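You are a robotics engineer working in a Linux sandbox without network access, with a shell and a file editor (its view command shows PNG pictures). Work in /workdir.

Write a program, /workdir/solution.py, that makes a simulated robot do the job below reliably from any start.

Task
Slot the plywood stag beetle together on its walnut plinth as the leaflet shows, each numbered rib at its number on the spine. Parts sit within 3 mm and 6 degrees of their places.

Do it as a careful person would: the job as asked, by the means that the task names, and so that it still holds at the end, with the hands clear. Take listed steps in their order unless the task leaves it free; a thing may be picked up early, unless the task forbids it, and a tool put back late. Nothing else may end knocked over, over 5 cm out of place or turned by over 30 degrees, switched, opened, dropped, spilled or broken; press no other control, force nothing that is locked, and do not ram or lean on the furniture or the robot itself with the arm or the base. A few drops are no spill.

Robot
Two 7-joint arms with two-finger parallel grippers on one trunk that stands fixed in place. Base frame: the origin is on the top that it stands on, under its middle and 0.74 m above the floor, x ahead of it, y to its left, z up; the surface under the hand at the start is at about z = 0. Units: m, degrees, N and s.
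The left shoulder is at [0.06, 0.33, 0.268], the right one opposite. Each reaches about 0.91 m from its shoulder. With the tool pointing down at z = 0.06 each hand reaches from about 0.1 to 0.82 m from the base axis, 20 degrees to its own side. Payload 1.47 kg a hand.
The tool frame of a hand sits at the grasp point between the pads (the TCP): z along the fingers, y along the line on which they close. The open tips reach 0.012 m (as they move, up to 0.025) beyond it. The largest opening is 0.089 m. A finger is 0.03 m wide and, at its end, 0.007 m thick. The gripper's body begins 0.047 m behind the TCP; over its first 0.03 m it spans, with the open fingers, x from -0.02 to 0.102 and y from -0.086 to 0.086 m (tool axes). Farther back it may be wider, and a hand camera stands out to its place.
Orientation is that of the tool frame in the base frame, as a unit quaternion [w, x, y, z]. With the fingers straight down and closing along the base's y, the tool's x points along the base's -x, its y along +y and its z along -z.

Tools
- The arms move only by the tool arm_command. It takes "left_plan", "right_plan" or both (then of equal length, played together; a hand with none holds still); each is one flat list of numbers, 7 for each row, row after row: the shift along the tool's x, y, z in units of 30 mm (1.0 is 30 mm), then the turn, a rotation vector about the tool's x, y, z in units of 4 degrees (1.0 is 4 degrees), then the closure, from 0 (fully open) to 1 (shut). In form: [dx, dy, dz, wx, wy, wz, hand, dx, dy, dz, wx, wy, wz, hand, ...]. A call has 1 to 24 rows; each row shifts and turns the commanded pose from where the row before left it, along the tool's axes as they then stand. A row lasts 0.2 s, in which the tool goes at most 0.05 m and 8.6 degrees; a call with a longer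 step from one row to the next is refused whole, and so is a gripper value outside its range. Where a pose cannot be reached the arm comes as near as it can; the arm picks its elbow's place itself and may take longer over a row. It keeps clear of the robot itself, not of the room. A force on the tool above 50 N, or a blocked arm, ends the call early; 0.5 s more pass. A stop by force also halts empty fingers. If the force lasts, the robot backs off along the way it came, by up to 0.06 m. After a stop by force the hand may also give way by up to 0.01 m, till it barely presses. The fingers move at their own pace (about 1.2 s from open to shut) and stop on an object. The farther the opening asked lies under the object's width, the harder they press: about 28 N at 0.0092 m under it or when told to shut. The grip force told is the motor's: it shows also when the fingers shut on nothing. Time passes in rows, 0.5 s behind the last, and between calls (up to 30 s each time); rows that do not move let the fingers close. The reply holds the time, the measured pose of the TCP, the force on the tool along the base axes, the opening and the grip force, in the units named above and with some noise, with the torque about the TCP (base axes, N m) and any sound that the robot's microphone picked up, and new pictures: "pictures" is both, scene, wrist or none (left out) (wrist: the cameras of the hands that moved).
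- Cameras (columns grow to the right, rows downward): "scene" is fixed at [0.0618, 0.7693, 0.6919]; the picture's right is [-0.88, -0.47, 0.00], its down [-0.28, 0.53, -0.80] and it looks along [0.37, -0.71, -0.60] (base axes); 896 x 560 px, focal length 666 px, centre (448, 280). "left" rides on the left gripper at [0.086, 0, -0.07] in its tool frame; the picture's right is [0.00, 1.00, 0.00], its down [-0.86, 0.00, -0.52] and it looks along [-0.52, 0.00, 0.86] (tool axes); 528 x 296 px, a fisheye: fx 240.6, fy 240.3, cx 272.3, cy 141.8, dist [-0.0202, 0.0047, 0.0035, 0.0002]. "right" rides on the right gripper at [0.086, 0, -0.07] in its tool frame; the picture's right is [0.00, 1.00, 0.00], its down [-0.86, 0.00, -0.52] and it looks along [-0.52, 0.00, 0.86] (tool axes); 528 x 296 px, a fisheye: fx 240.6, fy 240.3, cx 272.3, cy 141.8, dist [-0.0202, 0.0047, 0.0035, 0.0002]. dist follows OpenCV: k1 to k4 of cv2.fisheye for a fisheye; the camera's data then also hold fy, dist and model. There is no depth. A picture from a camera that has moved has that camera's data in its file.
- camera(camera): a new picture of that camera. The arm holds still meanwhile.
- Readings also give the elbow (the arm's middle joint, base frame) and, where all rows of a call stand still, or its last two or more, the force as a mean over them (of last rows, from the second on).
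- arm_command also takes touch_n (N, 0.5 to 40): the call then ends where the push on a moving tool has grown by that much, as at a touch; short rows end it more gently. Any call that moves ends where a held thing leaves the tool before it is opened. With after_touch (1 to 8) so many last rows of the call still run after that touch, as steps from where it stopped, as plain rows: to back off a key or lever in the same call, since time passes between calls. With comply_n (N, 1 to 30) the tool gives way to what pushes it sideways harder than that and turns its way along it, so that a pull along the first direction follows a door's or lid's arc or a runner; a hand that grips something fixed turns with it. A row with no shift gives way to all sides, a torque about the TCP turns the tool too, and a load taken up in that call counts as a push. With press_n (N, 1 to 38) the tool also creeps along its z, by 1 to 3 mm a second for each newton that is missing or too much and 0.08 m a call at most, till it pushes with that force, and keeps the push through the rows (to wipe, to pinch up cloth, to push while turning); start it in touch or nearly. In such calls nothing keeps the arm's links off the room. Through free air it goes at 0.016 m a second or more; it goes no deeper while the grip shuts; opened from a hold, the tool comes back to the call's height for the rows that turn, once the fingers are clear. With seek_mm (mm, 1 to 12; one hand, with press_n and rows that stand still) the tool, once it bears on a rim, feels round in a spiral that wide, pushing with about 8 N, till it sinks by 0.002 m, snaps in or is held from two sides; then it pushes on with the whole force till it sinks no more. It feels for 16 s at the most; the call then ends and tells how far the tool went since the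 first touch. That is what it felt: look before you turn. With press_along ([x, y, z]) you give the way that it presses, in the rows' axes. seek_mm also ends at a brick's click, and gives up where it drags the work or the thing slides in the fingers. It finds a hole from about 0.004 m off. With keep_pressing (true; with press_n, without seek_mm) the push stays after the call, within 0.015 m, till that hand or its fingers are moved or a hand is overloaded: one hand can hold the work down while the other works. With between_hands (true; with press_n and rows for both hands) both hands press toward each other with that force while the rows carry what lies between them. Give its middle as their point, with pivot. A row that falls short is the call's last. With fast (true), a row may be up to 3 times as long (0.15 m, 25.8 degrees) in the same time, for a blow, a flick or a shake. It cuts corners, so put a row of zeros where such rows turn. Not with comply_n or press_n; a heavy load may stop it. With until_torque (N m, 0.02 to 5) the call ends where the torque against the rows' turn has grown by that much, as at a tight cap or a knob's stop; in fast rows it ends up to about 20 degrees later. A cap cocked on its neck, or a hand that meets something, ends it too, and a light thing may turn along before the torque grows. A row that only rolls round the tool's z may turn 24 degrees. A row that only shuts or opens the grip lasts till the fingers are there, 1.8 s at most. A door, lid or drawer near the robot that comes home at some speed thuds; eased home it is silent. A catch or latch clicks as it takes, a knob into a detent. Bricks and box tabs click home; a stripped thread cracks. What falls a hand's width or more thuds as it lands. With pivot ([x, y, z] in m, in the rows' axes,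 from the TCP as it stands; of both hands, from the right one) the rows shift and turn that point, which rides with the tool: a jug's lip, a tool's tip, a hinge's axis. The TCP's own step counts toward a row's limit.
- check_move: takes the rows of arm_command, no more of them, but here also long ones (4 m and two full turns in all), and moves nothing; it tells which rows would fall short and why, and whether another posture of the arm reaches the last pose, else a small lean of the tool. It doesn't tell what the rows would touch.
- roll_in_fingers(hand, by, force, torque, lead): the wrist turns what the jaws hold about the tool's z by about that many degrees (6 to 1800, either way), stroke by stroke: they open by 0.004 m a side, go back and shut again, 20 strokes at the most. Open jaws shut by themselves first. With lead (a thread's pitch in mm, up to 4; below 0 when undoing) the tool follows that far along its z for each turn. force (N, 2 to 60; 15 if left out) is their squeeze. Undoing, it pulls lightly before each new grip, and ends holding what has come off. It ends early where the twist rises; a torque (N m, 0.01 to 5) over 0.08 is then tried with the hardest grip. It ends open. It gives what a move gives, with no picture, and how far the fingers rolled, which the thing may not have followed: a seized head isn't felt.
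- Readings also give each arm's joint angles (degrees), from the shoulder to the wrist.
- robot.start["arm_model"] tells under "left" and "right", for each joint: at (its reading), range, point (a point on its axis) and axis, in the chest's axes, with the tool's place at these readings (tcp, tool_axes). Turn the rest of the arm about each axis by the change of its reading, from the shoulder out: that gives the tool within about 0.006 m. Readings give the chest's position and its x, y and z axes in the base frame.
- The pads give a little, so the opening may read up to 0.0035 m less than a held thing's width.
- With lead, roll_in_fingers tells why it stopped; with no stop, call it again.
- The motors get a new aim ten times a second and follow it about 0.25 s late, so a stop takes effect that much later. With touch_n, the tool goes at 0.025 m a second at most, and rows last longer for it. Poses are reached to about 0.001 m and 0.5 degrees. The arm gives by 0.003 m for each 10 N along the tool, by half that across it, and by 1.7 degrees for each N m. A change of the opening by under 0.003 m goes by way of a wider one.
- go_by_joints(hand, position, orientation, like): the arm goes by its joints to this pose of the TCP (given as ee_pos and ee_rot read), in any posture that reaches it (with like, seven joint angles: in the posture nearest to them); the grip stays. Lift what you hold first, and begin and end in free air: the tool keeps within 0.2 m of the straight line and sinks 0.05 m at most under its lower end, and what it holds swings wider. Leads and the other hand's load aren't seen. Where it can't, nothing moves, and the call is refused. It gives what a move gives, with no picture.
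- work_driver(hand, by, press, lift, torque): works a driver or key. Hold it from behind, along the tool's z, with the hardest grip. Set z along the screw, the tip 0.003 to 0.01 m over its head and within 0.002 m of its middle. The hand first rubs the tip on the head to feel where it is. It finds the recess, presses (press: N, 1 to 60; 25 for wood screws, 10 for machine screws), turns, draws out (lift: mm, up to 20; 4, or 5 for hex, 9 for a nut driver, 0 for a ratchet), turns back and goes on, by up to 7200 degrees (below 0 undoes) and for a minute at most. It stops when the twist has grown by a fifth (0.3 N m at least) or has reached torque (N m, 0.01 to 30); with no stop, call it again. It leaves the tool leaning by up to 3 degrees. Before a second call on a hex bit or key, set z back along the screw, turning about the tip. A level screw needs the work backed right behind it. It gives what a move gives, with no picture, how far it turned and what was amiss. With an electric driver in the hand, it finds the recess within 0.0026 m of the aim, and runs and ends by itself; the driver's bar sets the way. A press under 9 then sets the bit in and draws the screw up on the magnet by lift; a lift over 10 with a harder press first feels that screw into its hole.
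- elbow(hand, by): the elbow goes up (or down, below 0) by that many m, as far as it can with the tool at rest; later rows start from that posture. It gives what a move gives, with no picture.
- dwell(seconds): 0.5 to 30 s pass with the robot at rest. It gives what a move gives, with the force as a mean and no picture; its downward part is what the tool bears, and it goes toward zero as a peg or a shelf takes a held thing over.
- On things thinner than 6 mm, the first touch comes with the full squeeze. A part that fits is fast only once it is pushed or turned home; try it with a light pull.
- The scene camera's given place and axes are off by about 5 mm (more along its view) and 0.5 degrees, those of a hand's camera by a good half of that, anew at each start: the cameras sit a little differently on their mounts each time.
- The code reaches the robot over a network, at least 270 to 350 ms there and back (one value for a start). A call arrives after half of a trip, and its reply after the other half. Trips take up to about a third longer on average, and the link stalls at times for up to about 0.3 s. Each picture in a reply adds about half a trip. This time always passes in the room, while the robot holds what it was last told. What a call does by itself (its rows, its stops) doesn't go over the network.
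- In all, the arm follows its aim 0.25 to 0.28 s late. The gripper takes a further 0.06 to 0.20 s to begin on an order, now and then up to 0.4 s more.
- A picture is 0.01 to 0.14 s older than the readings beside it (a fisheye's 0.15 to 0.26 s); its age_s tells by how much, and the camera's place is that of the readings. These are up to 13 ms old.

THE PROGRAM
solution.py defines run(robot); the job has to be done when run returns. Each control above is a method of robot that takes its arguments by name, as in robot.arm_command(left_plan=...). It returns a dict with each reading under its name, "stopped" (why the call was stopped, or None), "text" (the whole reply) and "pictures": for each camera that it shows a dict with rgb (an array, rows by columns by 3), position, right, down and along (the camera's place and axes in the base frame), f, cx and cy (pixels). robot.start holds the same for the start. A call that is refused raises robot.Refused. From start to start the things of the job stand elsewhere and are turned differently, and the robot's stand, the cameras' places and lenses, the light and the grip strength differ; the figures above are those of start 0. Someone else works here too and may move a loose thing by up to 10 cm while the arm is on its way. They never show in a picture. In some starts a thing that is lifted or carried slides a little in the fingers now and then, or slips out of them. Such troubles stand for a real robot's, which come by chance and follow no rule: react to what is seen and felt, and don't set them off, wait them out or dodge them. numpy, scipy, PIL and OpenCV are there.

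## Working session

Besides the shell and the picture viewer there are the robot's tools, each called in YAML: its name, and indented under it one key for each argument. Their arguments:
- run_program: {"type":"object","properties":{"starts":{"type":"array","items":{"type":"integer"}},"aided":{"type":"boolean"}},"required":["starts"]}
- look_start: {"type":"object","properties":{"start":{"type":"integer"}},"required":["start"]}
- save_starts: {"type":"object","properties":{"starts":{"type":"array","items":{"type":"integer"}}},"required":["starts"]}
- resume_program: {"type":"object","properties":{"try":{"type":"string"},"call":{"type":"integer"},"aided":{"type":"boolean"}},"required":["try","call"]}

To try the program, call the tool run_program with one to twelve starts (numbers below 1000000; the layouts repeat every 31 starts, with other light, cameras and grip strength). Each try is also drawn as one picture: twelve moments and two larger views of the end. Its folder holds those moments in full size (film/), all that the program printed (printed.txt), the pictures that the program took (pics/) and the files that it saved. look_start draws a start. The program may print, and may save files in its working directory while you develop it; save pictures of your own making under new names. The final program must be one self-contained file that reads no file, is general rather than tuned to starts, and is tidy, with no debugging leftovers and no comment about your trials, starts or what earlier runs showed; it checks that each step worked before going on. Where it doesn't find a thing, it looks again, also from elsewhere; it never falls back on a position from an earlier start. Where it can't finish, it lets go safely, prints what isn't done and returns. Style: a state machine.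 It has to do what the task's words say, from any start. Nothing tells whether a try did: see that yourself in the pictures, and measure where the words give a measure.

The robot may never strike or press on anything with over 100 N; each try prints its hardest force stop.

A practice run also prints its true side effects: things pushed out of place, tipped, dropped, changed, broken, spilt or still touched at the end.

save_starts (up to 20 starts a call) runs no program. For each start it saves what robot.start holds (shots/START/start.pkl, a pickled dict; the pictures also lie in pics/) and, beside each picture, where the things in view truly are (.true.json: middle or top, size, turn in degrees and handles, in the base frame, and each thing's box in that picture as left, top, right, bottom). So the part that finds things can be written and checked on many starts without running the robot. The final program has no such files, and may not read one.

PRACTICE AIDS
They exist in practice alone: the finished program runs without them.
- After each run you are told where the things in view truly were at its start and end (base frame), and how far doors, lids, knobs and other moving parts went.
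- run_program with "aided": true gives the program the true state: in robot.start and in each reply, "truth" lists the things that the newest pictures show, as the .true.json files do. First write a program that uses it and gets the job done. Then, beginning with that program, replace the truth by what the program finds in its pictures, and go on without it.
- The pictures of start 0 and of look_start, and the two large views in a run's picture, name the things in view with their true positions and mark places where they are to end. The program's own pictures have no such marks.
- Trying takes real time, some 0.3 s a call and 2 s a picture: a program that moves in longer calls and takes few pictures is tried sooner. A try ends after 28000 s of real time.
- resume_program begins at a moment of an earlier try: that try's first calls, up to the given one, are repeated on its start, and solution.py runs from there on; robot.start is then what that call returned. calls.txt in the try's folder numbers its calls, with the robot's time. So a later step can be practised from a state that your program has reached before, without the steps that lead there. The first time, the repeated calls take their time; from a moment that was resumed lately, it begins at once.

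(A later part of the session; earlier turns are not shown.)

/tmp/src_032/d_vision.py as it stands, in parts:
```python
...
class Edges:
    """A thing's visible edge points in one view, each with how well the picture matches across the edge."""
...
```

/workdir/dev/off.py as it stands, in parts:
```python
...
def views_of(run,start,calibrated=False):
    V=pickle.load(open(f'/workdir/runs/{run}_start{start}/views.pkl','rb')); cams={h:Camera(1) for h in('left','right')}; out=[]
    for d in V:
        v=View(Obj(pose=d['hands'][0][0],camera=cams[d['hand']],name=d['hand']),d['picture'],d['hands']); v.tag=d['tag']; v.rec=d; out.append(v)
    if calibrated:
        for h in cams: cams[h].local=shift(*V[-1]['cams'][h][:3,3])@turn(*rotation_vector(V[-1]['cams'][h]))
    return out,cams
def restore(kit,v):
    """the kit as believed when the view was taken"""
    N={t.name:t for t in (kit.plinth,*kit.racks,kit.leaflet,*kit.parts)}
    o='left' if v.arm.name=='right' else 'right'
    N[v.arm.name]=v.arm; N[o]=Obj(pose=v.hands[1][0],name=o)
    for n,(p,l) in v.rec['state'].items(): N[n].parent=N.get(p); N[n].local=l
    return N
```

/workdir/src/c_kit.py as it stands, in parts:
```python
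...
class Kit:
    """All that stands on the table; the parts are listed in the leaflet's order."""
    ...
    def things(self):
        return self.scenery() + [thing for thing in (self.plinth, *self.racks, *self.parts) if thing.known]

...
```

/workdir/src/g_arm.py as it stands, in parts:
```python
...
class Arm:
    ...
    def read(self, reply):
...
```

```bash
cd /workdir; f=runs/033_start187/log.txt; grep "cam " $f | cut -c1-330; awk '/== approach title plate/{p=1} p' $f | grep -v REFUSED | head -n 75 | cut -c1-190
```

```text
     fit v9 0.98 | plinth [-3.6 -3.   0.   0.   0.  -0. ] rack of the ribs [ 0.7 -2.6  0.   0.   0.   0. ] rack of the spine [-2.3 -2.9  0.   0.   0.   0. ] cam [ 1.   2.2  5.7 -0.1 -0.1 -0.1] cam [-2.2  0.8  3.9 -0.3 -0.  -0. ] | plinth 1350/1382 rack of the ribs 816/830 rack of the spine 1079/1093
     fit v15 0.98 | plinth [ 0.6  0.2  0.   0.   0.  -0. ] rack of the ribs [0.  0.1 0.  0.  0.  0.1] rack of the spine [ 0.3  0.4  0.   0.   0.  -0. ] cam [-0.2 -2.4 -0.3 -0.2  0.  -0. ] cam [-0.6 -0.6 -0.5 -0.1  0.1  0. ] | plinth 2465/2524 rack of the ribs 1254/1280 rack of the spine 1568/1590
== approach title plate
   #518 t=1156 r r1  at [466.2 -65.1 244.4] err [-0.2 -0.3  0.1] F [0.  0.3 0. ] gap 88.2 
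   #519 t=1159 l go  at [257.5 527.9 330.5] err [-0.5 -0.1  0.5] F [ 0.4 -0.3  0.6] gap 19.8 [-44. -39.  -1. 134.  -1.  85.   1.]
   #520 t=1161 r go  at [362.4 -92.6  99.5] err [0.2 0.3 0.2] F [-0.3  0.2 -0.3] gap 88.2 [ 37.  -8.   3. 152. -12.  29.  50.]
   #521 t=1162 r r1 {'pictures': 'wrist'} at [362.5 -92.7  99.3] err [0.3 0.2 0. ] F [ 0.1  0.1 -0.1] gap 88.2 
     fit v118 0.93 | rack of the spine [ 0.1 -0.5  0.   0.   0.  -0.1] | rack of the spine 110/111
     fit v118 0.85 | title plate [ 0.2  0.1 -0.   0.3 -0.  -0. ] | title plate 71/82
== grip title plate
   #522 t=1166 r r13 {'touch_n': 4} at [362.1 -93.1  39.8] err [0.3 0.1 0.6] F [ 0.5 -1.2 -0.4] gap 88.2 
   #523 t=1168 r r1  at [361.6 -92.9  39.8] err [-0.2  0.3  0.6] F [-0.  -0.1  0.2] gap 76.3 
   #524 t=1170 r r8  at [361.9 -92.7  99.3] err [0.1 0.5 0.1] F [ 0.1 -0.7 -0.4] gap 76.3 
== carry title plate
   #525 t=1172 r r4  at [361.9 -92.9 189.3] err [ 0.1  0.3 -0.7] F [-0.3  0.4 -0.3] gap 76.3 
   #526 t=1174 r go  at [249.  145.5 190.4] err [ 0.9 -0.9  0.4] F [ 1.  -0.5 -0.7] gap 76.3 [ 62.   6.   9. 119. -11.  49.  54.]
   #527 t=1180 r r15 {'touch_n': 6} at [247.7 146.4  73.5] err [-0.4 -0.   1.2] F [-0.6 -0.1 -0.4] gap 76.3 
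== align title plate
   #528 t=1183 l go  at [405.4 215.1 174.1] err [-0.1 -1.1 -0. ] F [ 0.7 -0.2  0.5] gap 19.8 [  7.  13.  -2. 113.  19.  92.  23.]
   #529 t=1184 l r1 {'pictures': 'wrist'} at [405.6 216.5 174. ] err [ 0.1  0.3 -0.1] F [-0.3  0.   0.1] gap 19.8 
   #530 t=1185 r r1 {'pictures': 'wrist'} at [247.6 146.5  73.3] err [-0.5  0.1  1. ] F [ 0.1  0.1 -0.1] gap 76.3 
     fit v120 0.68 | plinth [ 0.3 -0.6  0.   0.   0.   0.1] | plinth 111/118
     fit v120 0.27 | title plate [-0.  -0.2  0.2  0.2  0.   0. ] | title plate 12/42
     fit v120 0.86 | title plate [-0.   0.4  0.8  2.8 -0.2 -0.2] | title plate 42/47
== insert title plate
   #531 t=1188 r r4 {'touch_n': 3} at [247.5 145.7  60.8] err [-0.4 -0.1  0.2] F [0.2 0.1 0.7] gap 76.3 
   #532 t=1190 r r14 {'touch_n': 3.5} at [247.3 146.2  58.1] err [0. 0. 0.] F [ 0.5 -0.1  0. ] rot [-0.02 -0.31 -0.24] gap 76.3  stopped in row 5 (right hand): the force on the tool changed 
   #533 t=1191 r r2  at [248.6 145.8  60.1] err [ 0.7 -0.   0. ] F [-0.9 -0.5  0.8] gap 76.3 
   #534 t=1193 r r14 {'touch_n': 4.5} at [248.1 145.7  57.9] err [0. 0. 0.] F [-0.3  0.   0.9] rot [0.   0.51 0.37] gap 76.3  stopped in row 5 (right hand): the force on the tool changed by 
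   #535 t=1194 r r2  at [247.9 145.4  60.2] err [-0.1 -0.2  0.1] F [-0.4  0.2  0.4] gap 76.3 
   #536 t=1195 r r14 {'touch_n': 5.5} at [248.1 145.6  58.2] err [0. 0. 0.] F [-0.3  0.1 -1. ] rot [-0.02 -0.31 -0.24] gap 76.3  stopped in row 4 (right hand): the force on the tool changed 
   #537 t=1196 r r2  at [247.4 146.2  60.6] err [-0.7  0.1  0.5] F [-0.3 -0.4 -0.1] gap 76.3 
   #538 t=1199 r r14 {'touch_n': 6.5} at [248.  146.   57.7] err [0. 0. 0.] F [0.1 0.7 0.4] rot [ 0.35  0.12 -0.2 ] gap 76.3  stopped in row 6 (right hand): the force on the tool changed by 
   #539 t=1200 r r2  at [247.5 146.   60.3] err [-0.   0.2  0.2] F [-0.1  0.1  1.2] gap 76.3 
   #540 t=1202 r r14 {'touch_n': 7} at [248.  146.5  57.7] err [0. 0. 0.] F [0.4 0.5 1.3] rot [-0.02  0.04  0.36] gap 76.3  stopped in row 7 (right hand): the force on the tool changed by as
   #541 t=1203 r r2  at [247.2 144.8  60.5] err [-1.2 -0.8  0.4] F [1.  0.1 0.6] gap 76.3 
   #542 t=1206 r r14 {'touch_n': 7} at [248.7 145.   57.7] err [0. 0. 0.] F [ 0.  -0.9  0.4] rot [-0.15  0.12  0.35] gap 76.3  stopped in row 7 (right hand): the force on the tool changed by
   #543 t=1207 r r2  at [247.7 146.   59.9] err [-0.1 -0.4 -0.2] F [ 0.3 -0.3  0.1] gap 76.3 
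   #544 t=1209 r r14 {'touch_n': 7} at [247.9 147.1  57.5] err [0. 0. 0.] F [ 0.3 -0.8  1.6] rot [ 0.06 -0.05 -0.59] gap 76.3  stopped in row 8 (right hand): the force on the tool changed by
   #545 t=1210 r r3  at [247.2 144.9  59.7] err [-0.5 -0.4 -0.4] F [ 0.6  0.5 -0.2] gap 76.3 
   #546 t=1213 r r14 {'touch_n': 7} at [247.5 145.2  57.7] err [0. 0. 0.] F [-1.1 -0.1  0.8] rot [ 0.17 -0.02 -0.58] gap 76.3  stopped in row 7 (right hand): the force on the tool changed by
   #547 t=1214 r r2  at [248.  145.9  59.5] err [-0.6 -0.2 -0.6] F [ 0.2  0.  -0.9] gap 76.3 
   #548 t=1216 r r14 {'touch_n': 7} at [248.  146.1  57.7] err [0. 0. 0.] F [ 1.2 -0.3  0.8] rot [-0.38 -0.05  0.81] gap 76.3  stopped in row 6 (right hand): the force on the tool changed by
   #549 t=1217 r r2  at [247.  145.2  59.6] err [-0.3 -0.9 -0.5] F [ 0.3 -0.3 -0.1] gap 76.3 
   #550 t=1219 r r14 {'touch_n': 7} at [247.  145.6  58.1] err [0. 0. 0.] F [1.1 1.4 0.5] rot [-0.46 -0.06  0.33] gap 76.3  stopped in row 4 (right hand): the force on the tool changed by as
   #551 t=1220 r r2  at [248.6 145.3  60. ] err [ 0.3  0.1 -0.1] F [-0.2  0.6  0.1] gap 76.3 
   #552 t=1222 r r14 {'touch_n': 7} at [248.8 146.1  57.2] err [0. 0. 0.] F [ 0.8 -1.1  0.7] rot [ 0.32 -0.11 -0.69] gap 76.3  stopped in row 7 (right hand): the force on the tool changed by
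   #553 t=1223 r r2  at [247.9 145.4  60.9] err [-0.3 -1.2  0.8] F [ 0.1  0.6 -0.1] gap 76.3 
   #554 t=1226 r r14 {'touch_n': 7} at [248.3 146.3  57.3] err [0. 0. 0.] F [1.1 0.4 0.5] rot [ 0.25 -0.02  0.01] gap 76.3  stopped in row 8 (right hand): the force on the tool changed by as
   #555 t=1227 r r3  at [247.1 144.4  59.9] err [-0.1 -1.  -0.2] F [ 0.   0.9 -0.1] gap 76.3 
   #556 t=1230 r r14 {'touch_n': 7} at [247.9 145.3  57.6] err [0. 0. 0.] F [-0.2 -0.7  0.9] rot [0.2  0.08 0.48] gap 76.3  stopped in row 8 (right hand): the force on the tool changed by as
   #557 t=1231 r r2  at [248.  145.   59.6] err [-0.8 -0.6 -0.5] F [0.1 0.1 0.1] gap 76.3 
   #558 t=1233 r r14 {'touch_n': 7} at [248.5 146.1  57.4] err [0. 0. 0.] F [ 0.  -0.3  0.2] rot [-0.09  0.03 -0.23] gap 76.3  stopped in row 8 (right hand): the force on the tool changed by
   #559 t=1234 r r2  at [246.8 146.1  60.1] err [-0.6 -0.5  0. ] F [-0.1 -0.1  0.2] gap 76.3 
   #560 t=1237 r r14 {'touch_n': 7} at [247.4 146.4  57.5] err [0. 0. 0.] F [1.2 0.7 0.4] rot [-0.04 -0.07 -0.82] gap 76.3  stopped in row 7 (right hand): the force on the tool changed by as
   #561 t=1238 r r3  at [247.7 143.9  60. ] err [-0.1 -1.  -0.1] F [0.7 0.7 0.8] gap 76.3 
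   #562 t=1240 r r14 {'touch_n': 7} at [247.9 144.8  57.7] err [0. 0. 0.] F [ 0.2 -0.5  0.7] rot [-0.34  0.31  0.93] gap 76.3  stopped in row 6 (right hand): the force on the tool changed by
   #563 t=1241 r r2  at [247.9 146.1  59.9] err [-0.8 -0.4 -0.2] F [0.4 0.1 0.1] gap 76.3 
   #564 t=1244 r r14 {'touch_n': 7} at [248.4 147.2  57.3] err [0. 0. 0.] F [-1.   0.5  1.4] rot [ 0.16 -0.28  0.47] gap 76.3  stopped in row 7 (right hand): the force on the tool changed by
   #565 t=1245 r r3  at [246.7 144.5  61. ] err [-0.2 -1.4  0.9] F [0.  0.6 0.2] gap 76.3 
   #566 t=1247 r r14 {'touch_n': 7} at [246.6 145.1  57.7] err [0. 0. 0.] F [-0.5 -0.5  0.5] rot [-0.02 -0.06 -1.06] gap 76.3  stopped in row 7 (right hand): the force on the tool changed by
   #567 t=1249 r r7  at [247.5 144.9  83.7] err [ 0.9 -0.2 -1. ] F [ 0.4  0.4 -0.8] gap 76.3 
== recover title plate
== carry title plate
   #568 t=1251 r r4  at [246.9 145.3 189.4] err [ 0.3  0.2 -0.6] F [-0.1 -0.8 -0.9] gap 76.3 
   #569 t=1252 r go  at [247.7 145.4 190.2] err [ 0.  -0.4  0.2] F [ 0.6  0.1 -0.3] gap 76.3 [ 64.   6.   7. 119. -11.  50.  54.]
   #570 t=1258 r r15 {'touch_n': 6} at [246.6 145.4  72.3] err [-1.1 -0.4  0. ] F [-0.1 -0.1 -0.4] gap 76.3 
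== align title plate
   #571 t=1259 l go  at [405.  215.7 173.8] err [ 0.1  0.  -0.1] F [-0.6  0.1  0.3] gap 19.8 [  7.  13.  -1. 113.  19.  92.  23.]
   #572 t=1260 l r1 {'pictures': 'wrist'} at [405.1 215.8 173.8] err [ 0.2  0.1 -0.1] F [ 0.3 -0.1  0.1] gap 19.8 
   #573 t=1261 r r1 {'pictures': 'wrist'} at [246.7 145.3  73. ] err [-1.  -0.5  0.7] F [ 0.1 -0.1 -0.1] gap 76.3 
     fit v122 0.69 | plinth [0.1 0.2 0.  0.  0.  0.1] | plinth 105/118
     fit v122 0.41 | title plate [-0.   0.3 -0.3 -0.2  0.   0. ] | title plate 20/47
     fit v122 0.75 | title plate [-0.   1.4  0.4  0.6  0.2  0.3] | title plate 36/46
== insert title plate
   #574 t=1264 r r5 {'touch_n': 3} at [246.8 145.6  61. ] err [-0.2  0.3  0.7] F [-1.4 -0.2  0.9] gap 76.3 
   #575 t=1266 r r14 {'touch_n': 3.5} at [246.5 145.7  57.7] err [0. 0. 0.] F [ 0.3 -1.   1. ] rot [-0.08 -0.07  0.05] gap 76.3  stopped in row 6 (right hand): the force on the tool changed 
```

```bash
cd /workdir; f=runs/033_start187/log.txt; awk '/== approach title plate/{p=1} p' $f | grep "fit v\|settle\|'touch_n': 3.5" | cut -c1-150 | head -n 48; cat dev/v.py; python dev/v.py 033 187:119 187:120 187:121 187:122 187:137 187:138
```

```text
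     fit v118 0.93 | rack of the spine [ 0.1 -0.5  0.   0.   0.  -0.1] | rack of the spine 110/111
     fit v118 0.85 | title plate [ 0.2  0.1 -0.   0.3 -0.  -0. ] | title plate 71/82
     fit v120 0.68 | plinth [ 0.3 -0.6  0.   0.   0.   0.1] | plinth 111/118
     fit v120 0.27 | title plate [-0.  -0.2  0.2  0.2  0.   0. ] | title plate 12/42
     fit v120 0.86 | title plate [-0.   0.4  0.8  2.8 -0.2 -0.2] | title plate 42/47
   #532 t=1190 r r14 {'touch_n': 3.5} at [247.3 146.2  58.1] err [0. 0. 0.] F [ 0.5 -0.1  0. ] rot [-0.02 -0.31 -0.24] gap 76.3  stopped in row 5 (rig
     fit v122 0.69 | plinth [0.1 0.2 0.  0.  0.  0.1] | plinth 105/118
     fit v122 0.41 | title plate [-0.   0.3 -0.3 -0.2  0.   0. ] | title plate 20/47
     fit v122 0.75 | title plate [-0.   1.4  0.4  0.6  0.2  0.3] | title plate 36/46
   #575 t=1266 r r14 {'touch_n': 3.5} at [246.5 145.7  57.7] err [0. 0. 0.] F [ 0.3 -1.   1. ] rot [-0.08 -0.07  0.05] gap 76.3  stopped in row 6 (rig
     fit v124 0.70 | plinth [-0.1 -0.3  0.   0.   0.   0.1] | plinth 104/113
     fit v124 0.50 | title plate [ 0.   0.  -0.1 -0.4  0.   0. ] | title plate 21/40
     fit v124 0.74 | title plate [ 0.   0.2 -0.2 -2.5 -0.  -0. ] | title plate 32/41
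   #618 t=1340 r r14 {'touch_n': 3.5} at [245.  144.6  56.9] err [0. 0. 0.] F [0.5 0.3 1.1] rot [-0.01 -0.23 -0.19] gap 76.3  stopped in row 5 (right 
     fit v126 0.69 | plinth [-0.   0.4  0.   0.   0.  -0.2] | plinth 110/120
     fit v126 0.59 | title plate [ 0.   0.1 -0.  -0.   0.   0. ] | title plate 26/42
     fit v126 0.61 | title plate [0.  0.2 0.2 0.  0.  0. ] | title plate 27/42
     settle v126 title plate 2 0.69 10 [256.2 149.3  32.7] [ -7.   5. -66.]
     fit v126 0.67 | title plate [-0.  -0.  -0.  -0.1  0.   0. ] | title plate 22/31
   #661 t=1415 r r14 {'touch_n': 3.5} at [245.3 145.4  57.1] err [0. 0. 0.] F [-0.2 -0.1  0. ] rot [ 0.09 -0.21  0.12] gap 76.3  stopped in row 6 (rig
     fit v128 0.99 | rack of the spine [ 0.1  0.3  0.   0.   0.  -0.2] | rack of the spine 239/240
     fit v128 0.68 | title plate [-0.  -0.  -0.2 -0.1  0.1  0.1] | title plate 111/161
     fit v128 0.67 | title plate [-0.  -0.3 -0.6  0.   0.2  0.1] | title plate 110/162
     settle v128 title plate 2 0.69 40 [417.1 -92.6  31.2] [ 1.  1. 90.]
     fit v128 0.66 | title plate [-0.   0.2  0.4 -0.2  0.1  0. ] | title plate 108/162
   #706 t=1500 r r12 {'touch_n': 3.5} at [432.5 -93.5  49.1] err [0. 0. 0.] F [ 1.1 -0.3  0.8] rot [-0.01  0.03  0.11] gap 76.3  stopped in row 5 (rig
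     fit v130 0.90 | rack of the spine [-0.3 -0.3  0.   0.   0.   0.2] | rack of the spine 206/228
     fit v130 0.39 | title plate [ 0.  -0.1 -0.3  0.1  0.1  0. ] | title plate 47/117
     fit v130 0.60 | title plate [-0.  -1.  -0.6 -2.   0.1  0. ] | title plate 72/118
     settle v130 title plate 2 0.66 22 [ 462.7 -151.7   31.2] [ -2.   2. -90.]
     fit v130 0.68 | title plate [-0.   0.   0.  -0.   0.1  0. ] | title plate 82/119
   #749 t=1579 r r12 {'touch_n': 3.5} at [ 449.2 -151.8   49.1] err [0. 0. 0.] F [0.1 0.  1.2] rot [ 0.12 -0.03 -0.07] gap 76.3  stopped in row 6 (rig
     fit v132 0.98 | rack of the spine [ 0.1  0.2  0.   0.   0.  -0. ] | rack of the spine 181/182
     fit v132 0.29 | title plate [ 0.   0.1 -0.2 -0.1  0.1  0.1] | title plate 42/143
     fit v132 0.52 | title plate [ 0.  -0.3 -0.  -4.9  0.1  0.1] | title plate 75/143
     settle v132 title plate 2 0.59 -2 [ 466.2 -151.4   23. ] [-11. -11.  90.]
     fit v132 0.54 | title plate [-0.   0.5  0.4 -1.9  0.1  0.1] | title plate 94/171
   #790 t=1654 r r12 {'touch_n': 3.5} at [ 476.5 -151.1   48.1] err [0. 0. 0.] F [1.  0.2 0.8] rot [-0.02  0.14 -0.17] gap 76.3  stopped in row 6 (rig
     fit v134 0.99 | rack of the spine [ 0.  0.  0.  0.  0. -0.] | rack of the spine 257/257
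     fit v134 0.56 | title plate [ 0.  -0.1 -0.1 -0.6  0.   0.1] | title plate 90/158
     fit v134 0.60 | title plate [ 0.  -0.1 -0.4 -3.1  0.1  0.2] | title plate 97/159
     settle v134 title plate 2 0.60 5 [373.1 -92.5  31.2] [ -3.   3. -90.]
     fit v134 0.61 | title plate [ 0.  -0.1  0.  -0.4  0.   0.1] | title plate 99/160
   #838 t=1750 r r12 {'touch_n': 3.5} at [359.6 -92.8  48.1] err [0. 0. 0.] F [ 0.  -0.6  0.3] rot [ 0.01 -0.26 -0.02] gap 76.3  stopped in row 5 (rig
   #871 t=1807 r r8 {'touch_n': 3.5} at [360.4 -92.3  47.2] err [0. 0. 0.] F [ 0.4 -1.   1. ] rot [0.08 0.2  0.45] gap 76.3  stopped in row 3 (right h
     fit v136 0.98 | rack of the spine [0.2 0.5 0.  0.  0.  0.1] | rack of the spine 165/166
     fit v136 0.09 | title plate [ 0. -0.  0. -0. -0. -0.] | title plate 14/162
     fit v136 0.52 | title plate [ 0.  -0.2 -1.5 -6.2  0.1  0.1] | title plate 87/166
"""python dev/v.py RUN START:VIEW[:thing][:stateview] ... -> pics/v.png  (overlay, state as at the given later view)"""
exec(open('/workdir/dev/off.py').read())
import os
run=sys.argv[1]; ims=[]; labs=[]; C={}
for a in sys.argv[2:]:
    s,v,*r=a.split(':'); v=int(v)
    if s not in C: C[s]=views_of(run,s,True)[0]
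    V=C[s]; kit=Kit(); w=V[int(r[1])] if len(r)>1 else V[v]; N=restore(kit,w)
    name=r[0] if r and r[0] else V[v].tag.split(' ',1)[1]
    if name=='-': ims.append(255*(V[v].image/255)**0.7)
    else: ims.append(overlay(V[v],[N[name]],kit.things(),int(os.environ.get('Z',3)),(528,296)))
    labs.append('%s v%d %s %s'%(s,v,V[v].arm.name,V[v].tag))
sheet(ims,int(os.environ.get('C',3)),'v',labs)
```

View /workdir/pics/v.png

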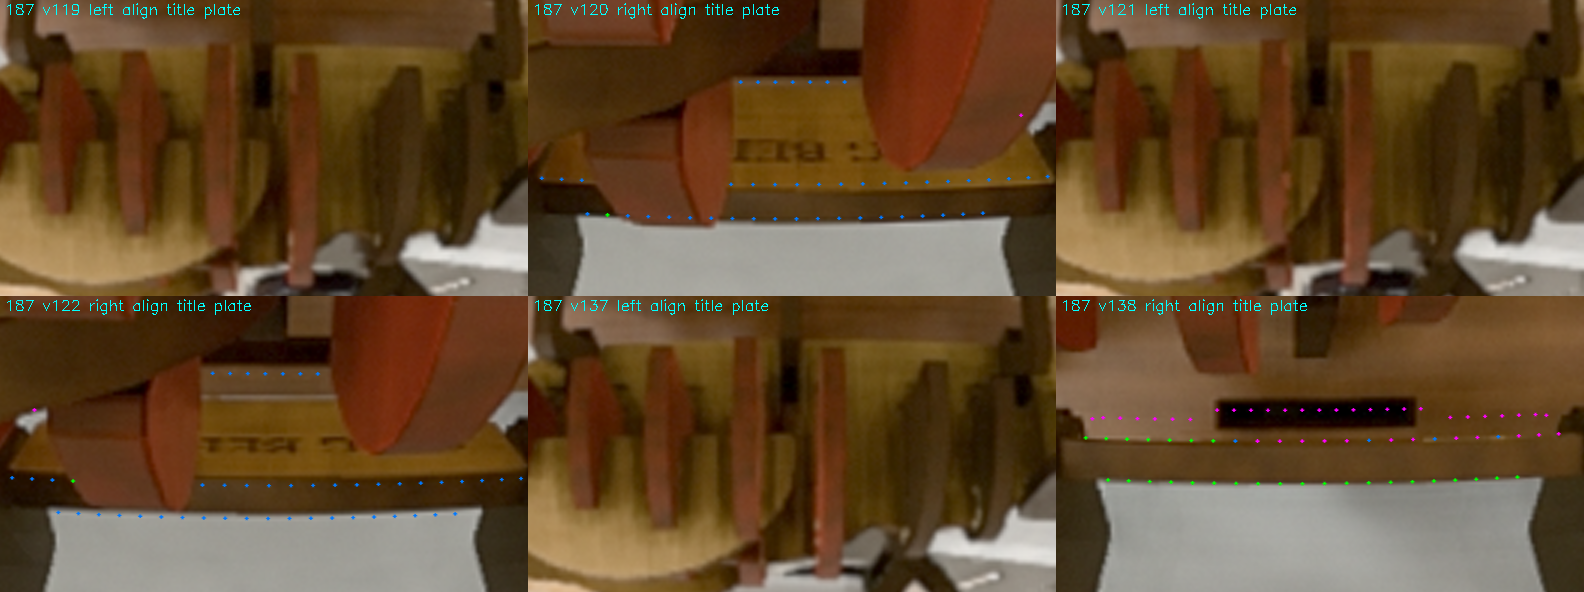

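```bash
cd /workdir; f=runs/033_start187/log.txt; awk '/== align/{p=1} /== insert|== carry/{p=0} /== approach title/{exit} p' $f | grep "fit v" | grep -v "| plinth\|| rack\|| spine" | cut -c10-110 | paste - - | cut -c1-200; echo; for d in runs/030_start*/ runs/029_start*/; do awk '/== align title/{p=1} /== release title/{exit} p' $d/log.txt | grep "| title\|touch_n" | awk -v d=$d '/fit v/{printf "%s ", substr($0,index($0,"["))} /touch_n/{n++; g=$0} END{print d, n, substr(g,index(g,"gap"),8)}' | sed 's/| title plate//g; s/  */ /g'; done
```

```text
v26 0.98 | wide leg arch [-0.3 -0.   0.1 -0.   0.  -0.1] | wide leg arch 142/143	v26 0.99 | wide leg arch [-0.5 -0.   0.2 -0.1 -0.  -0.1] | wide leg arch 142/142
v31 0.97 | medium leg arch [-0.8  0.1 -0.1 -0.  -0.1  0. ] | medium leg arch 115/117	v31 0.96 | medium leg arch [-1.2  0.  -0.1 -0.1 -0.3 -0. ] | medium leg arch 112/115
v36 0.97 | narrow leg arch [-0.3  0.1 -0.  -0.1  0.2  0. ] | narrow leg arch 114/115	v36 0.98 | narrow leg arch [-0.5  0.   0.  -0.1  0.1 -0. ] | narrow leg arch 110/110
v46 0.40 | rib 1 [ 0.3  0.   0.  -0.  -0.1 -0. ] | rib 1 28/68	v46 0.97 | rib 1 [ 1.1  0.  -2.9  0.  -2.1 -0. ] | rib 1 71/71
v51 0.49 | rib 2 [ 0.3 -0.  -0.  -0.  -0.3  0. ] | rib 2 60/121	v51 0.97 | rib 2 [ 0.1  0.  -2.4  0.  -5.4  0. ] | rib 2 108/109
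v53 0.91 | rib 2 [ 0.1  0.  -0.2  0.  -0.3 -0. ] | rib 2 113/122	v53 0.94 | rib 2 [-0.   0.  -0.3  0.  -0.9 -0. ] | rib 2 114/119
v58 0.95 | rib 3 [ 0.2  0.1  0.1 -0.  -0.  -0. ] | rib 3 114/118	v58 0.94 | rib 3 [ 0.4  0.   0.4 -0.1  0.2 -0.1] | rib 3 112/117
v63 0.70 | rib 4 [ 0.3  0.  -0.1 -0.  -0.2 -0.1] | rib 4 88/124	v63 0.93 | rib 4 [ 0.4  0.  -1.7 -0.1 -2.  -0.1] | rib 4 125/133
v68 0.95 | rib 5 [-0.1  0.   0.2 -0.   0.3  0. ] | rib 5 157/163	v68 0.95 | rib 5 [-0.1  0.   0.3 -0.   0.4  0.1] | rib 5 157/163
v73 0.54 | rib 6 [ 0.1 -0.   0.3  0.  -0.2 -0. ] | rib 6 45/81	v73 0.95 | rib 6 [ 1.9 -0.   0.6  0.  -0.4 -0.1] | rib 6 77/79
v78 0.91 | rib 7 [ 0.1  0.1  0.  -0.  -0.  -0.1] | rib 7 96/104	v78 0.90 | rib 7 [ 0.1  0.   0.  -0.1  0.1 -0.1] | rib 7 97/106
v83 0.85 | rib 8 [-0.1  0.1  0.  -0.   0.1 -0.1] | rib 8 64/73	v83 0.85 | rib 8 [-0.2  0.1  0.  -0.1  0.2 -0.1] | rib 8 63/72
v88 0.64 | neck [ 0.   0.  -0.2 -0.  -0.1 -0. ] | neck 32/48	v88 0.85 | neck [-0.1  0.  -1.1  0.  -1.6 -0. ] | neck 44/50
v93 0.95 | left wing rail [0.1 0.  0.2 0.  0.  0. ] | left wing rail 113/117	v93 0.96 | left wing rail [0.2 0.  0.3 0.1 0.4 0. ] | left wing rail 113/116
v98 0.93 | right wing rail [ 0.4 -0.   0.2 -0.  -0.3 -0. ] | right wing rail 111/118	v98 0.97 | right wing rail [ 1.1 -0.   0.3 -0.1  0.5  0. ] | right wing rail 117/119
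v103 0.85 | head [-0.7  0.1  0.  -0.1 -0.  -0. ] | head 339/398	v103 0.93 | head [-1.2  0.1  0.  -0.2 -0.1 -0. ] | head 370/398
v105 0.84 | head [-0.7  0.1  0.  -0.1 -0.   0. ] | head 334/396	v105 0.91 | head [-1.3  0.   0.2 -0.2 -0.1  0.1] | head 362/398
v110 0.90 | head [-0.   0.1  0.1  0.2 -0.1  0.1] | head 297/328	v110 0.88 | left eye [ 0.  -0.1  0.1 -0.  -0.   0. ] | left eye 15/15
v110 0.88 | left eye [-0.   0.1  0.6  0.5 -0.  -0. ] | left eye 14/14	v115 0.91 | head [ 0.1 -0.   0.1  0.1 -0.1 -0.1] | head 324/359
v115 0.75 | right eye [-0. -0.  0.  0.  0.  0.] | right eye 12/14	v115 0.75 | right eye [-0.   0.1  0.3  0.3  0.   0. ] | right eye 12/14

runs/030_start148/ 
[-0. 0.2 0.2 -0.1 0.1 -0.1] 136/137 [-0. 0.3 0.1 -0.2 0.2 -0.1] 136/137 runs/030_start149/ 4 gap 76.0
[ 0. 0. 0.1 -0.4 0.1 -0.1] 77/78 [ 0. 0.1 0. -0.9 0.2 -0.1] 78/79 runs/030_start150/ 11 gap 76.1
[ 0. 0.4 0.4 -0.1 -0.1 0. ] 100/137 [ 0. 0.7 0.4 -0.9 -0.4 0.3] 133/138 runs/030_start151/ 3 gap 75.9
runs/030_start152/ 
[-0. 0.3 0.4 -0.1 0.1 -0.1] 68/79 [-0. 0.4 0.4 -0.5 0.3 -0.2] 80/80 runs/030_start153/ 3 gap 76.0
[-0. 0.2 0.4 -0.1 -0.2 0.1] 113/140 [-0.1 -0.2 0.8 -0.4 -0.5 0.4] 130/141 runs/030_start158/ 3 gap 76.2
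runs/030_start160/ 
[-0. -0.1 -0.2 0.7 0.1 0.1] 129/145 [ 0. -0.8 -1. 1.6 0.2 0.1] 132/147 runs/030_start162/ 3 gap 76.0
[-0. -0.2 -0.3 0.1 0. -0. ] 43/141 [-0. -0. -2. -0.9 -0. 0. ] 135/137 runs/030_start164/ 4 gap 76.1
[ 0. -0.2 -0.1 -0.4 0.2 -0.1] 69/80 [ 0. 0.1 -0.3 -1.6 0.4 -0.3] 79/81 runs/030_start166/ 20 gap 76.2
[-0. -0.1 0. -0.6 -0. 0.1] 76/79 [-0. 0.3 -0.3 -1.6 -0.1 0.1] 77/80 runs/030_start175/ 3 gap 76.0
[-0. -0.1 0.1 -0.5 0.2 -0.2] 125/138 [-0.1 -0.4 0.4 -0.8 0.4 -0.3] 130/140 runs/029_start127/ 4 gap 75.9
[-0. 0.3 0.3 -0.1 0.1 -0.1] 52/80 [-0. 0.4 0.5 -0.2 0.5 -0.4] 70/81 runs/029_start128/ 2 gap 76.0
[-0. -0. -0. 0. 0. -0.] 21/139 [-0. -1.4 -4.8 1.1 0. -0.1] 137/147 [-0. 0.1 -0.1 -0.1 0. -0. ] 134/141 [-0. 0.5 -0.5 -0.4 0. -0. ] 139/143 runs/029_start129/ 7 gap 75.8
runs/029_start132/ 
[-0. 0.3 0.4 -0.4 0.1 -0.1] 127/142 [-0. 0.6 0.2 -1. 0.1 -0.1] 130/140 runs/029_start133/ 3 gap 76.0
[-0.1 -0.1 -0. -0.5 0.2 -0.1] 130/139 [-0. 0.4 -0.5 -2.1 0.4 -0.3] 132/137 runs/029_start136/ 5 gap 76.0
[-0. 0.3 0.2 -0. -0. -0. ] 159/160 [-0.1 0.3 0.2 -0.1 -0. -0.1] 160/160 runs/029_start141/ 2 gap 76.2
[ 0. 0.2 0.4 -0.3 -0.2 0.2] 132/141 [-0. 0.1 0.5 -0.7 -0.4 0.3] 140/140 runs/029_start142/ 3 gap 76.2
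[-0.1 0.2 0.2 -0.3 0.3 -0.2] 139/142 [-0. 0.6 -0.1 -0.9 0.4 -0.2] 138/142 runs/029_start143/ 4 gap 76.3
[-0. 0.2 0.3 -0.3 0.1 -0.1] 117/117 [-0. 0.4 0.2 -0.5 0.2 -0.1] 118/118 runs/029_start145/ 4 gap 75.9
[ 0. -0.1 0. -0.6 -0.2 0.2] 107/119 [ 0. 1. -1. -2.3 -0.4 0.3] 115/122 runs/029_start146/ 7 gap 75.9
[ 0. 0.3 0.4 -0.1 -0. 0. ] 105/140 [ 0. 1.1 0.2 -1. -0.4 0.3] 137/140 runs/029_start147/ 4 gap 76.3
```

```bash
cd /workdir; sed -n '/^class Edges/,$p' src/d_vision.py
```

```text
class Edges:
    """A thing's visible edge points in one view, each with how well the picture matches across the edge."""

    STEP, SPAN = 0.5, 6   # a profile has 2 * SPAN + 1 samples, STEP pixels apart

    def __init__(self, view, thing, things, reach):
        self.view, self.thing = view, thing
        contour, tangents = thing.contour(apply(inverse(thing.pose), view.pose[:3, 3]))
        points = apply(thing.pose, contour)
        pixels = view.project(points)
        along = view.project(points + tangents @ thing.pose[:3, :3].T) - pixels
        distance = np.linalg.norm(points - view.pose[:3, 3], axis=1)
        keep = np.flatnonzero(view.shows(pixels, 5) & (np.linalg.norm(along, axis=1) * distance > 60))
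        keep = keep[view.render(pixels[keep], things)[0] > distance[keep] - 0.7]
        normals = unit(along[keep])[:, ::-1] * (1, -1)
        expected = view.render(self.across(pixels[keep], normals, 4 * self.SPAN + 1.5, self.STEP / 4), things)[1]
        unknown = (expected[..., 2] == UNKNOWN[2]).any(1)
        middle = expected.shape[1] // 2
        contrast = np.linalg.norm(expected[:, middle + 1] - expected[:, middle - 2], axis=1)
        usable = (contrast > 35) & ~np.isnan(expected).any((1, 2))
        keep = keep[usable]
        self.points, self.pixels, self.normals = contour[keep], pixels[keep], normals[usable]
        self.reach = round(reach / self.STEP)
        self.scores = np.zeros((0, 2 * self.reach + 1))
        if len(keep):
            expected = expected[usable].reshape(len(keep), -1, 4, 3).mean(2)
            seen = view.colours(self.across(self.pixels, self.normals, self.SPAN + self.reach, self.STEP))
            self.scores = self.correlate(expected @ HUE, seen @ HUE, np.zeros(len(keep), bool))
            if not thing.glossy:
                self.scores = np.maximum(self.scores, self.correlate(expected, seen, unknown[usable]))

    @staticmethod
    def across(pixels, normals, count, step):
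        return pixels[:, None] + normals[:, None] * (np.arange(-count, count + 0.1) * step)[:, None]

    @staticmethod
    def correlate(expected, seen, unknown):
        """Normalised correlation of the colour slopes; against an unknown background, of either sign."""
        pattern = np.diff(cv2.GaussianBlur(expected, (9, 1), 1.5, borderType=cv2.BORDER_REPLICATE), axis=1)
        pattern[unknown] = pattern[unknown].mean(2, keepdims=True)
        strength = np.sqrt((pattern ** 2).sum((1, 2)))[:, None]
        windows = np.lib.stride_tricks.sliding_window_view(np.diff(seen, axis=1), pattern.shape[1], axis=1)
        channels = np.einsum("nsck,nkc->nsc", windows, pattern)
        product = np.where(unknown[:, None], np.sqrt(3 * (channels ** 2).sum(2)), channels.sum(2))
        floor = np.where(unknown[:, None], 6, 3 + 0.12 * strength)
        return product / strength / np.sqrt((windows ** 2).sum((2, 3)) + floor ** 2)

    def offsets(self):
        """How far the edges have moved across themselves since the profiles were taken, in pixels."""
        return ((self.view.project(apply(self.thing.pose, self.points)) - self.pixels) * self.normals).sum(1)


class Fit:
    """Moves the free things (or cameras) until the edges of the watched things match the views.

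    free maps each to its uncertainty: shifts along and turns about axes through its middle, which are
    its own if another thing carries it, and else those of the table or the hand.
    """

    def __init__(self, views, things, watched, free):
        self.views, self.things, self.watched = views, things, watched
        self.origins = {body: body.local for body in free}
        self.sigma = np.concatenate(list(free.values())).astype(float)
        self.axes = np.flatnonzero(self.sigma)
        self.value = np.zeros(len(self.axes))   # in units of the uncertainty
        self.agreement = {}

    def place(self, value):
        twists = np.zeros(len(self.sigma))
        twists[self.axes] = value * self.sigma[self.axes]
        for (body, origin), twist in zip(self.origins.items(), twists.reshape(-1, 6)):
            frame = origin @ shift(*body.middle)
            frame = frame if isinstance(body.parent, Thing) else shift(*frame[:3, 3])
            body.local = frame @ shift(*twist[:3]) @ turn(*twist[3:]) @ inverse(frame) @ origin

    def undo(self):
        self.place(0 * self.value)

    def run(self, reaches=(6, 2)):
        for number, reach in enumerate(reaches):
            edges = [Edges(view, thing, self.things, reach) for view in self.views for thing in self.watched]
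            scores = np.vstack([e.scores for e in edges])
            owners = np.repeat([self.watched.index(e.thing) for e in edges], [len(e.scores) for e in edges])
            slopes = np.zeros((len(scores), len(self.axes)))
            for axis, nudge in enumerate(0.01 * np.eye(len(self.axes))):
                self.place(self.value + nudge)
                slopes[:, axis] = np.concatenate([e.offsets() for e in edges]) / 0.01
            step = self.search(scores, slopes) if number == 0 and reach > 2 else 0 * self.value
            step, matched = self.polish(scores, slopes, step)
            self.value = self.value + step
            self.place(self.value)
            self.agreement = {thing: matched[owners == k] for k, thing in enumerate(self.watched)}
        return self

    def search(self, scores, slopes):
        """The step with the best total score, by ever finer random sampling."""
        random, best = np.random.default_rng(0), 0 * self.value
        rows = np.arange(0, len(scores), 1 + len(scores) // 400)
        if not len(rows):
            return best
        for spread, blur in ((1.2, 2.5), (0.5, 1.5), (0.2, 1), (0.07, 0.5)):
            merit = cv2.GaussianBlur(np.clip(scores[rows], 0, 1) ** 2, (13, 1), blur)
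            merit = np.pad(merit, ((0, 0), (1, 1)), constant_values=0.05)
            trials = np.vstack([best, best + spread * random.standard_normal((1500, len(best)))])
            columns = np.rint(trials @ slopes[rows].T / Edges.STEP).astype(int) + merit.shape[1] // 2
            total = merit[np.arange(len(rows)), np.clip(columns, 0, merit.shape[1] - 1)].mean(1)
            best = trials[np.argmax(total - 0.003 * ((trials + self.value) ** 2).sum(1))]
        return best

    def polish(self, scores, slopes, step):
        """Robust least squares on the nearest peaks of the scores; also tells which edges then match."""
        before, peak, after = scores[:, :-2], scores[:, 1:-1], scores[:, 2:]
        columns = np.arange(peak.shape[1]) - peak.shape[1] // 2
        places = (columns + 0.5 * (after - before) / np.maximum(2 * peak - before - after, 1e-6)) * Edges.STEP
        places = np.where((peak > before) & (peak >= after) & (peak > 0.5), places, 99)
        rows = np.arange(len(scores))
        for tolerance in (1.5, 1.0, 0.6, 0.5, 0.5):
            misses = places - (slopes @ step)[:, None]
            nearest = np.abs(misses).argmin(1)
            miss = misses[rows, nearest]
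            weight = peak[rows, nearest] ** 2 / (1 + (miss / tolerance) ** 2) ** 2 * (np.abs(miss) < 3)
            normal = slopes.T @ (weight[:, None] * slopes) + np.eye(len(step))
            step = step + np.linalg.solve(normal, slopes.T @ (weight * miss) - self.value - step)
        return step, np.abs(miss) < 1

    def support(self, *things):
        """The share of these things' expected edges that the views really show."""
        matched = np.concatenate([self.agreement[thing] for thing in things or self.watched])
        return matched.sum() / (len(matched) + 2)

    def denies(self, thing, share):
        """Whether clearly less than this share of a thing's expected edges shows."""
        matched = self.agreement[thing]
        return matched.sum() + 2 < share * len(matched)

    def evidence(self):
        """The edges that show, less a penalty for those that should and do not."""
        matched = np.concatenate(list(self.agreement.values()))
        return matched.sum() - 1.5 * (~matched).sum()

    def beats(self, other, margin):
        """Whether this is a good fit, and better than another by a margin for each edge."""
        edges = sum(map(len, self.agreement.values()))
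        return self.support() > 0.66 and self.evidence() > other.evidence() + margin * (edges + 18)
```

```bash
cd /workdir; cat > /tmp/w3.py <<'E'
exec(open('/workdir/dev/off.py').read())
import collections
R=collections.defaultdict(list)
for d in sorted(glob.glob('runs/030_*')+glob.glob('runs/029_*')+glob.glob('runs/033_*')):
    run,s=d[5:8],d.split('start')[1]
    V=views_of(run,s,True)[0]; seen=set()
    for i,v in enumerate(V):
        if not v.tag.startswith('align') or v.tag in seen: continue
        seen.add(v.tag); kit=Kit(); N=restore(kit,v); p=N[v.tag[6:]]
        if p.parent is v.arm: R[p.name].append(-1); continue
        R[p.name].append(len(Edges(v,p,kit.things(),2).points))
for k,v in R.items(): print('%-16s'%k,' '.join('%3d'%x for x in sorted(v)))
E
python /tmp/w3.py; sed -n '/^class View/,/^class Edges/p' src/d_vision.py
```

```text
wide leg arch     55  87  87  91  92  93  97  97 102 102 102 103 103 105 106 106 106 109 109 110 110 111 112 112 112 118
medium leg arch   67  67  73  74  74  74  76  77  79  80  85  88  89  89  94  95  95  96  98 100 102 103 105 109 109 111
narrow leg arch   65  66  71  71  75  78  78  78  79  81  81  84  85  86  86  89  93  94  94  95  96  96  96  96  96 106
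spine            408 414 415 419 420 420 423 423 424 426 427 430 431 432 432 433 433 433 433 434 435 435 436 438 443
rib 1             28  29  31  34  34  36  37  38  39  40  40  40  42  45  46  50  50  50  51  51  51  52  52  53
rib 2             47  56  56  56  58  63  63  64  65  65  65  65  66  66  67  78  79  82  82  83  83  84  84  89
rib 3             63  71  75  75  76  76  78  79  79  80  81  82  82  83  84  89  92  98  99 101 101 102 103 103
rib 4             42  43  79  82  83  84  85  86  87  87  88  88  88  88  90  94  96 100 104 105 107 107 107 108
rib 5             50  60  87  92  93  96  97  97  98  98 100 107 111 111 112 113 114 114 114 116 117 128 130 133
rib 6             33  34  35  38  41  44  44  48  49  49  50  50  51  51  51  63  66  68  77  80  81  82  87  89
rib 7             47  47  47  49  56  57  58  60  61  61  61  61  62  63  65  66  72  75  75  76  78  79  80  80
rib 8             -1  26  30  30  31  37  42  47  50  50  50  51  51  52  52  53  53  54  54  59  61  63  63  64
neck              17  19  23  24  25  31  32  34  38  45  45  45  46  47  47  47  47  49  49  50  51  61
left wing rail    97 102 102 102 106 107 109 110 112 112 113 114 114 115 115 116 116 116 117 117 118 118
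right wing rail   86  87  88  88  90  90  90  91  91  98 101 109 110 112 115 116 116 116 116 116 117 118
head              -1 127 128 145 146 148 149 161 167 168 177 179 182 187 187 187 188 189 189 190 192 193
left eye           0   0   0   0   0   0   0   0   0   0   0   0   8  12  14  14  14  14  14  14  15  18
right eye          0   0   0   0   0   0   0   0   0   0   0   0   0   6   8   8   9  13  14  14  14  19
title plate        0   0   0   0   0   0  37  39  47  58  59  59  59  60  61  61  62  62  63  63  68  79
feeler            32  32  33  33  34  34  54  54  56  56  58  59  59  61  63  67  67  69  69  70  72
class View:
    """A hand camera's picture, with where both hands were when it was taken."""

    def __init__(self, arm, picture, hands):
        self.arm, self.tool, self.hands = arm, arm.pose, hands
        self.image = picture["rgb"].astype(np.float32)
        self.focal = np.array([picture["f"], picture["fy"]])
        self.centre = np.array([picture["cx"], picture["cy"]])
        self.distortion = np.r_[picture["dist"][::-1], 1]

    @property
    def pose(self):
        return self.tool @ self.arm.camera.local

    def project(self, points):
        seen = apply(inverse(self.pose), points)
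        radius = np.hypot(seen[..., 0], seen[..., 1]) + 1e-9
        angle = np.minimum(np.arctan2(radius, seen[..., 2]), 1.5)
        scale = angle * np.polyval(self.distortion, angle ** 2) / radius
        return seen[..., :2] * scale[..., None] * self.focal + self.centre

    def rays(self, pixels):
        flat = (pixels - self.centre) / self.focal
        bent = np.linalg.norm(flat, axis=-1, keepdims=True) + 1e-9
        angle = bent
        for _ in range(3):
            angle = bent / np.polyval(self.distortion, angle ** 2)
        return np.concatenate([flat / bent * np.sin(angle), np.cos(angle)], -1) @ self.pose[:3, :3].T

    def shows(self, pixels, margin=3, widest=LENS_ANGLE):
        """Which pixels lie in the lens's circle and above the gripper's body."""
        angle = np.linalg.norm((pixels - self.centre) / self.focal, axis=-1)
        last = np.array(self.image.shape[1::-1]) - (1, 24) - margin
        return (angle < widest) & (pixels > margin).all(-1) & (pixels < last).all(-1)

    def off_centre(self, point):
        """How many pixels a point lies from where the camera sees best."""
        return np.linalg.norm(self.project(point) - self.centre + (0, 40))

    def colours(self, pixels):
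        pixels = pixels.astype(np.float32)
        return cv2.remap(self.image, pixels[..., 0], pixels[..., 1], cv2.INTER_CUBIC, borderMode=cv2.BORDER_REPLICATE)

    def render(self, pixels, things):
        """What the pixels should show: distance and colour (NaN on the hands, UNKNOWN off the table)."""
        origin, rays = self.pose[:3, 3], self.rays(pixels.reshape(-1, 2))
        depth = np.full(len(rays), np.inf)
        colour = np.where(rays[:, 2:] < -0.3, TABLE, UNKNOWN).astype(float)
        robot = [(tool, hand_shape(round(gap))) for tool, gap in self.hands] + POSTS
        for pose, thing in [(thing.pose, thing) for thing in things] + robot:
            toward = apply(pose, thing.middle) - origin
            near = np.flatnonzero(toward @ toward - np.maximum(rays @ toward, 0) ** 2 < thing.radius ** 2)
            for prism in thing.prisms if len(near) else ():
                into = inverse(pose @ prism.frame)
                index, distance, on_face = prism.cast(apply(into, origin), rays[near] @ into[:3, :3].T)
                nearer = distance < depth[near[index]]
                index = near[index[nearer]]
                depth[index] = distance[nearer]
                face = FACING_UP.get(prism.face, prism.face) if abs(into[2, 2]) > 0.7 else prism.face
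                colour[index] = np.where(on_face[nearer, None], face, prism.rim) if face else np.nan
        return depth.reshape(pixels.shape[:-1]), colour.reshape(*pixels.shape[:-1], 3)


class Edges:
```

```bash
cd /workdir; cat > dev/tries.py <<'E'
import glob,collections,sys
R=collections.defaultdict(list)
for f in sorted(sum((glob.glob(f'/workdir/runs/{r}_*/log.txt') for r in sys.argv[1:]),[])):
    cur=None
    for l in open(f):
        if l.startswith('=='):
            cur=l[10:].strip() if l.startswith('== insert') else None
            if cur: R[cur].append(-1)
        elif cur and 'touch_n' in l: R[cur][-1]+=1
for k,v in R.items(): print('%-16s'%k,' '.join('%d'%x for x in sorted(v)))
E
python dev/tries.py 029 030 033; grep -c "" /dev/null; cat > /tmp/w4.py <<'E'
exec(open('/workdir/dev/off.py').read())
out=[]
for s in (149,150,151,153,158,162):
    V=views_of('030',s,True)[0]
    out.append('%d:%d'%(s,[i for i,v in enumerate(V) if v.tag=='align left eye'][0]))
print(*out)
E
Z=4 python dev/v.py 030 $(python /tmp/w4.py)
```

```text
wide leg arch    0 1 1 1 1 1 1 1 1 1 2 2 2 2 2 3 3 3 3 3 5 5 6 6 7 10 13
medium leg arch  1 1 1 1 2 2 2 2 2 2 2 2 2 2 2 3 3 3 3 3 4 4 4 5 5 6
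narrow leg arch  1 1 1 1 1 1 2 2 2 2 3 3 3 3 3 3 4 4 4 4 4 5 6 7 8 13
spine            1 1 1 1 1 1 1 1 1 1 1 1 1 2 2 2 2 2 2 2 2 2 2 4 4
rib 1            2 2 2 2 2 2 2 2 2 2 2 2 2 2 2 2 2 2 2 2 2 2 2 8
rib 2            2 2 2 2 2 2 2 2 2 2 2 2 2 2 2 2 2 2 2 2 4 4 5 7
rib 3            2 2 2 2 2 2 2 2 2 2 2 2 2 2 3 3 3 3 4 4 5 5 5 20
rib 4            2 2 2 2 2 2 2 2 2 2 2 2 2 2 2 2 2 2 2 3 3 3 6 7
rib 5            2 2 2 2 2 2 2 3 4 4 4 4 4 4 4 4 5 5 5 5 5 6 7 8
rib 6            2 2 2 2 2 2 2 2 2 2 2 2 2 2 2 2 2 2 2 3 3 3 4 6
rib 7            2 2 2 2 2 2 2 2 2 2 3 3 3 4 4 4 4 4 4 4 4 4 5 5
rib 8            1 2 2 2 2 2 2 2 2 2 2 2 2 2 2 2 2 2 2 2 2 3 3 3 4
neck             1 1 1 1 1 1 1 1 2 2 2 2 3 3 3 3 3 3 3 4 5 5 8
left wing rail   2 2 2 2 2 2 2 2 2 2 2 2 2 2 3 3 3 4 4 4 4 9
right wing rail  2 2 2 2 2 2 2 2 2 2 2 2 2 2 2 2 2 3 3 3 3 6 21
head             2 2 2 2 2 2 2 2 2 2 2 2 2 3 3 3 4 4 4 4 5 7 18
left eye         1 1 1 1 1 1 1 1 1 1 1 1 1 1 1 1 1 1 1 1 2 2
right eye        1 1 1 1 1 1 1 1 1 1 1 1 1 1 1 1 1 1 1 1 1 1 2
title plate      1 1 1 1 2 2 2 2 2 2 2 2 2 2 3 3 3 3 4 5 5 6 9 18 18 18 18 18 18 18 18 18 19 35
feeler           2 2 2 2 2 2 2 2 2 2 2 2 3 3 4 4 4 6 6 14 20 21
0
```

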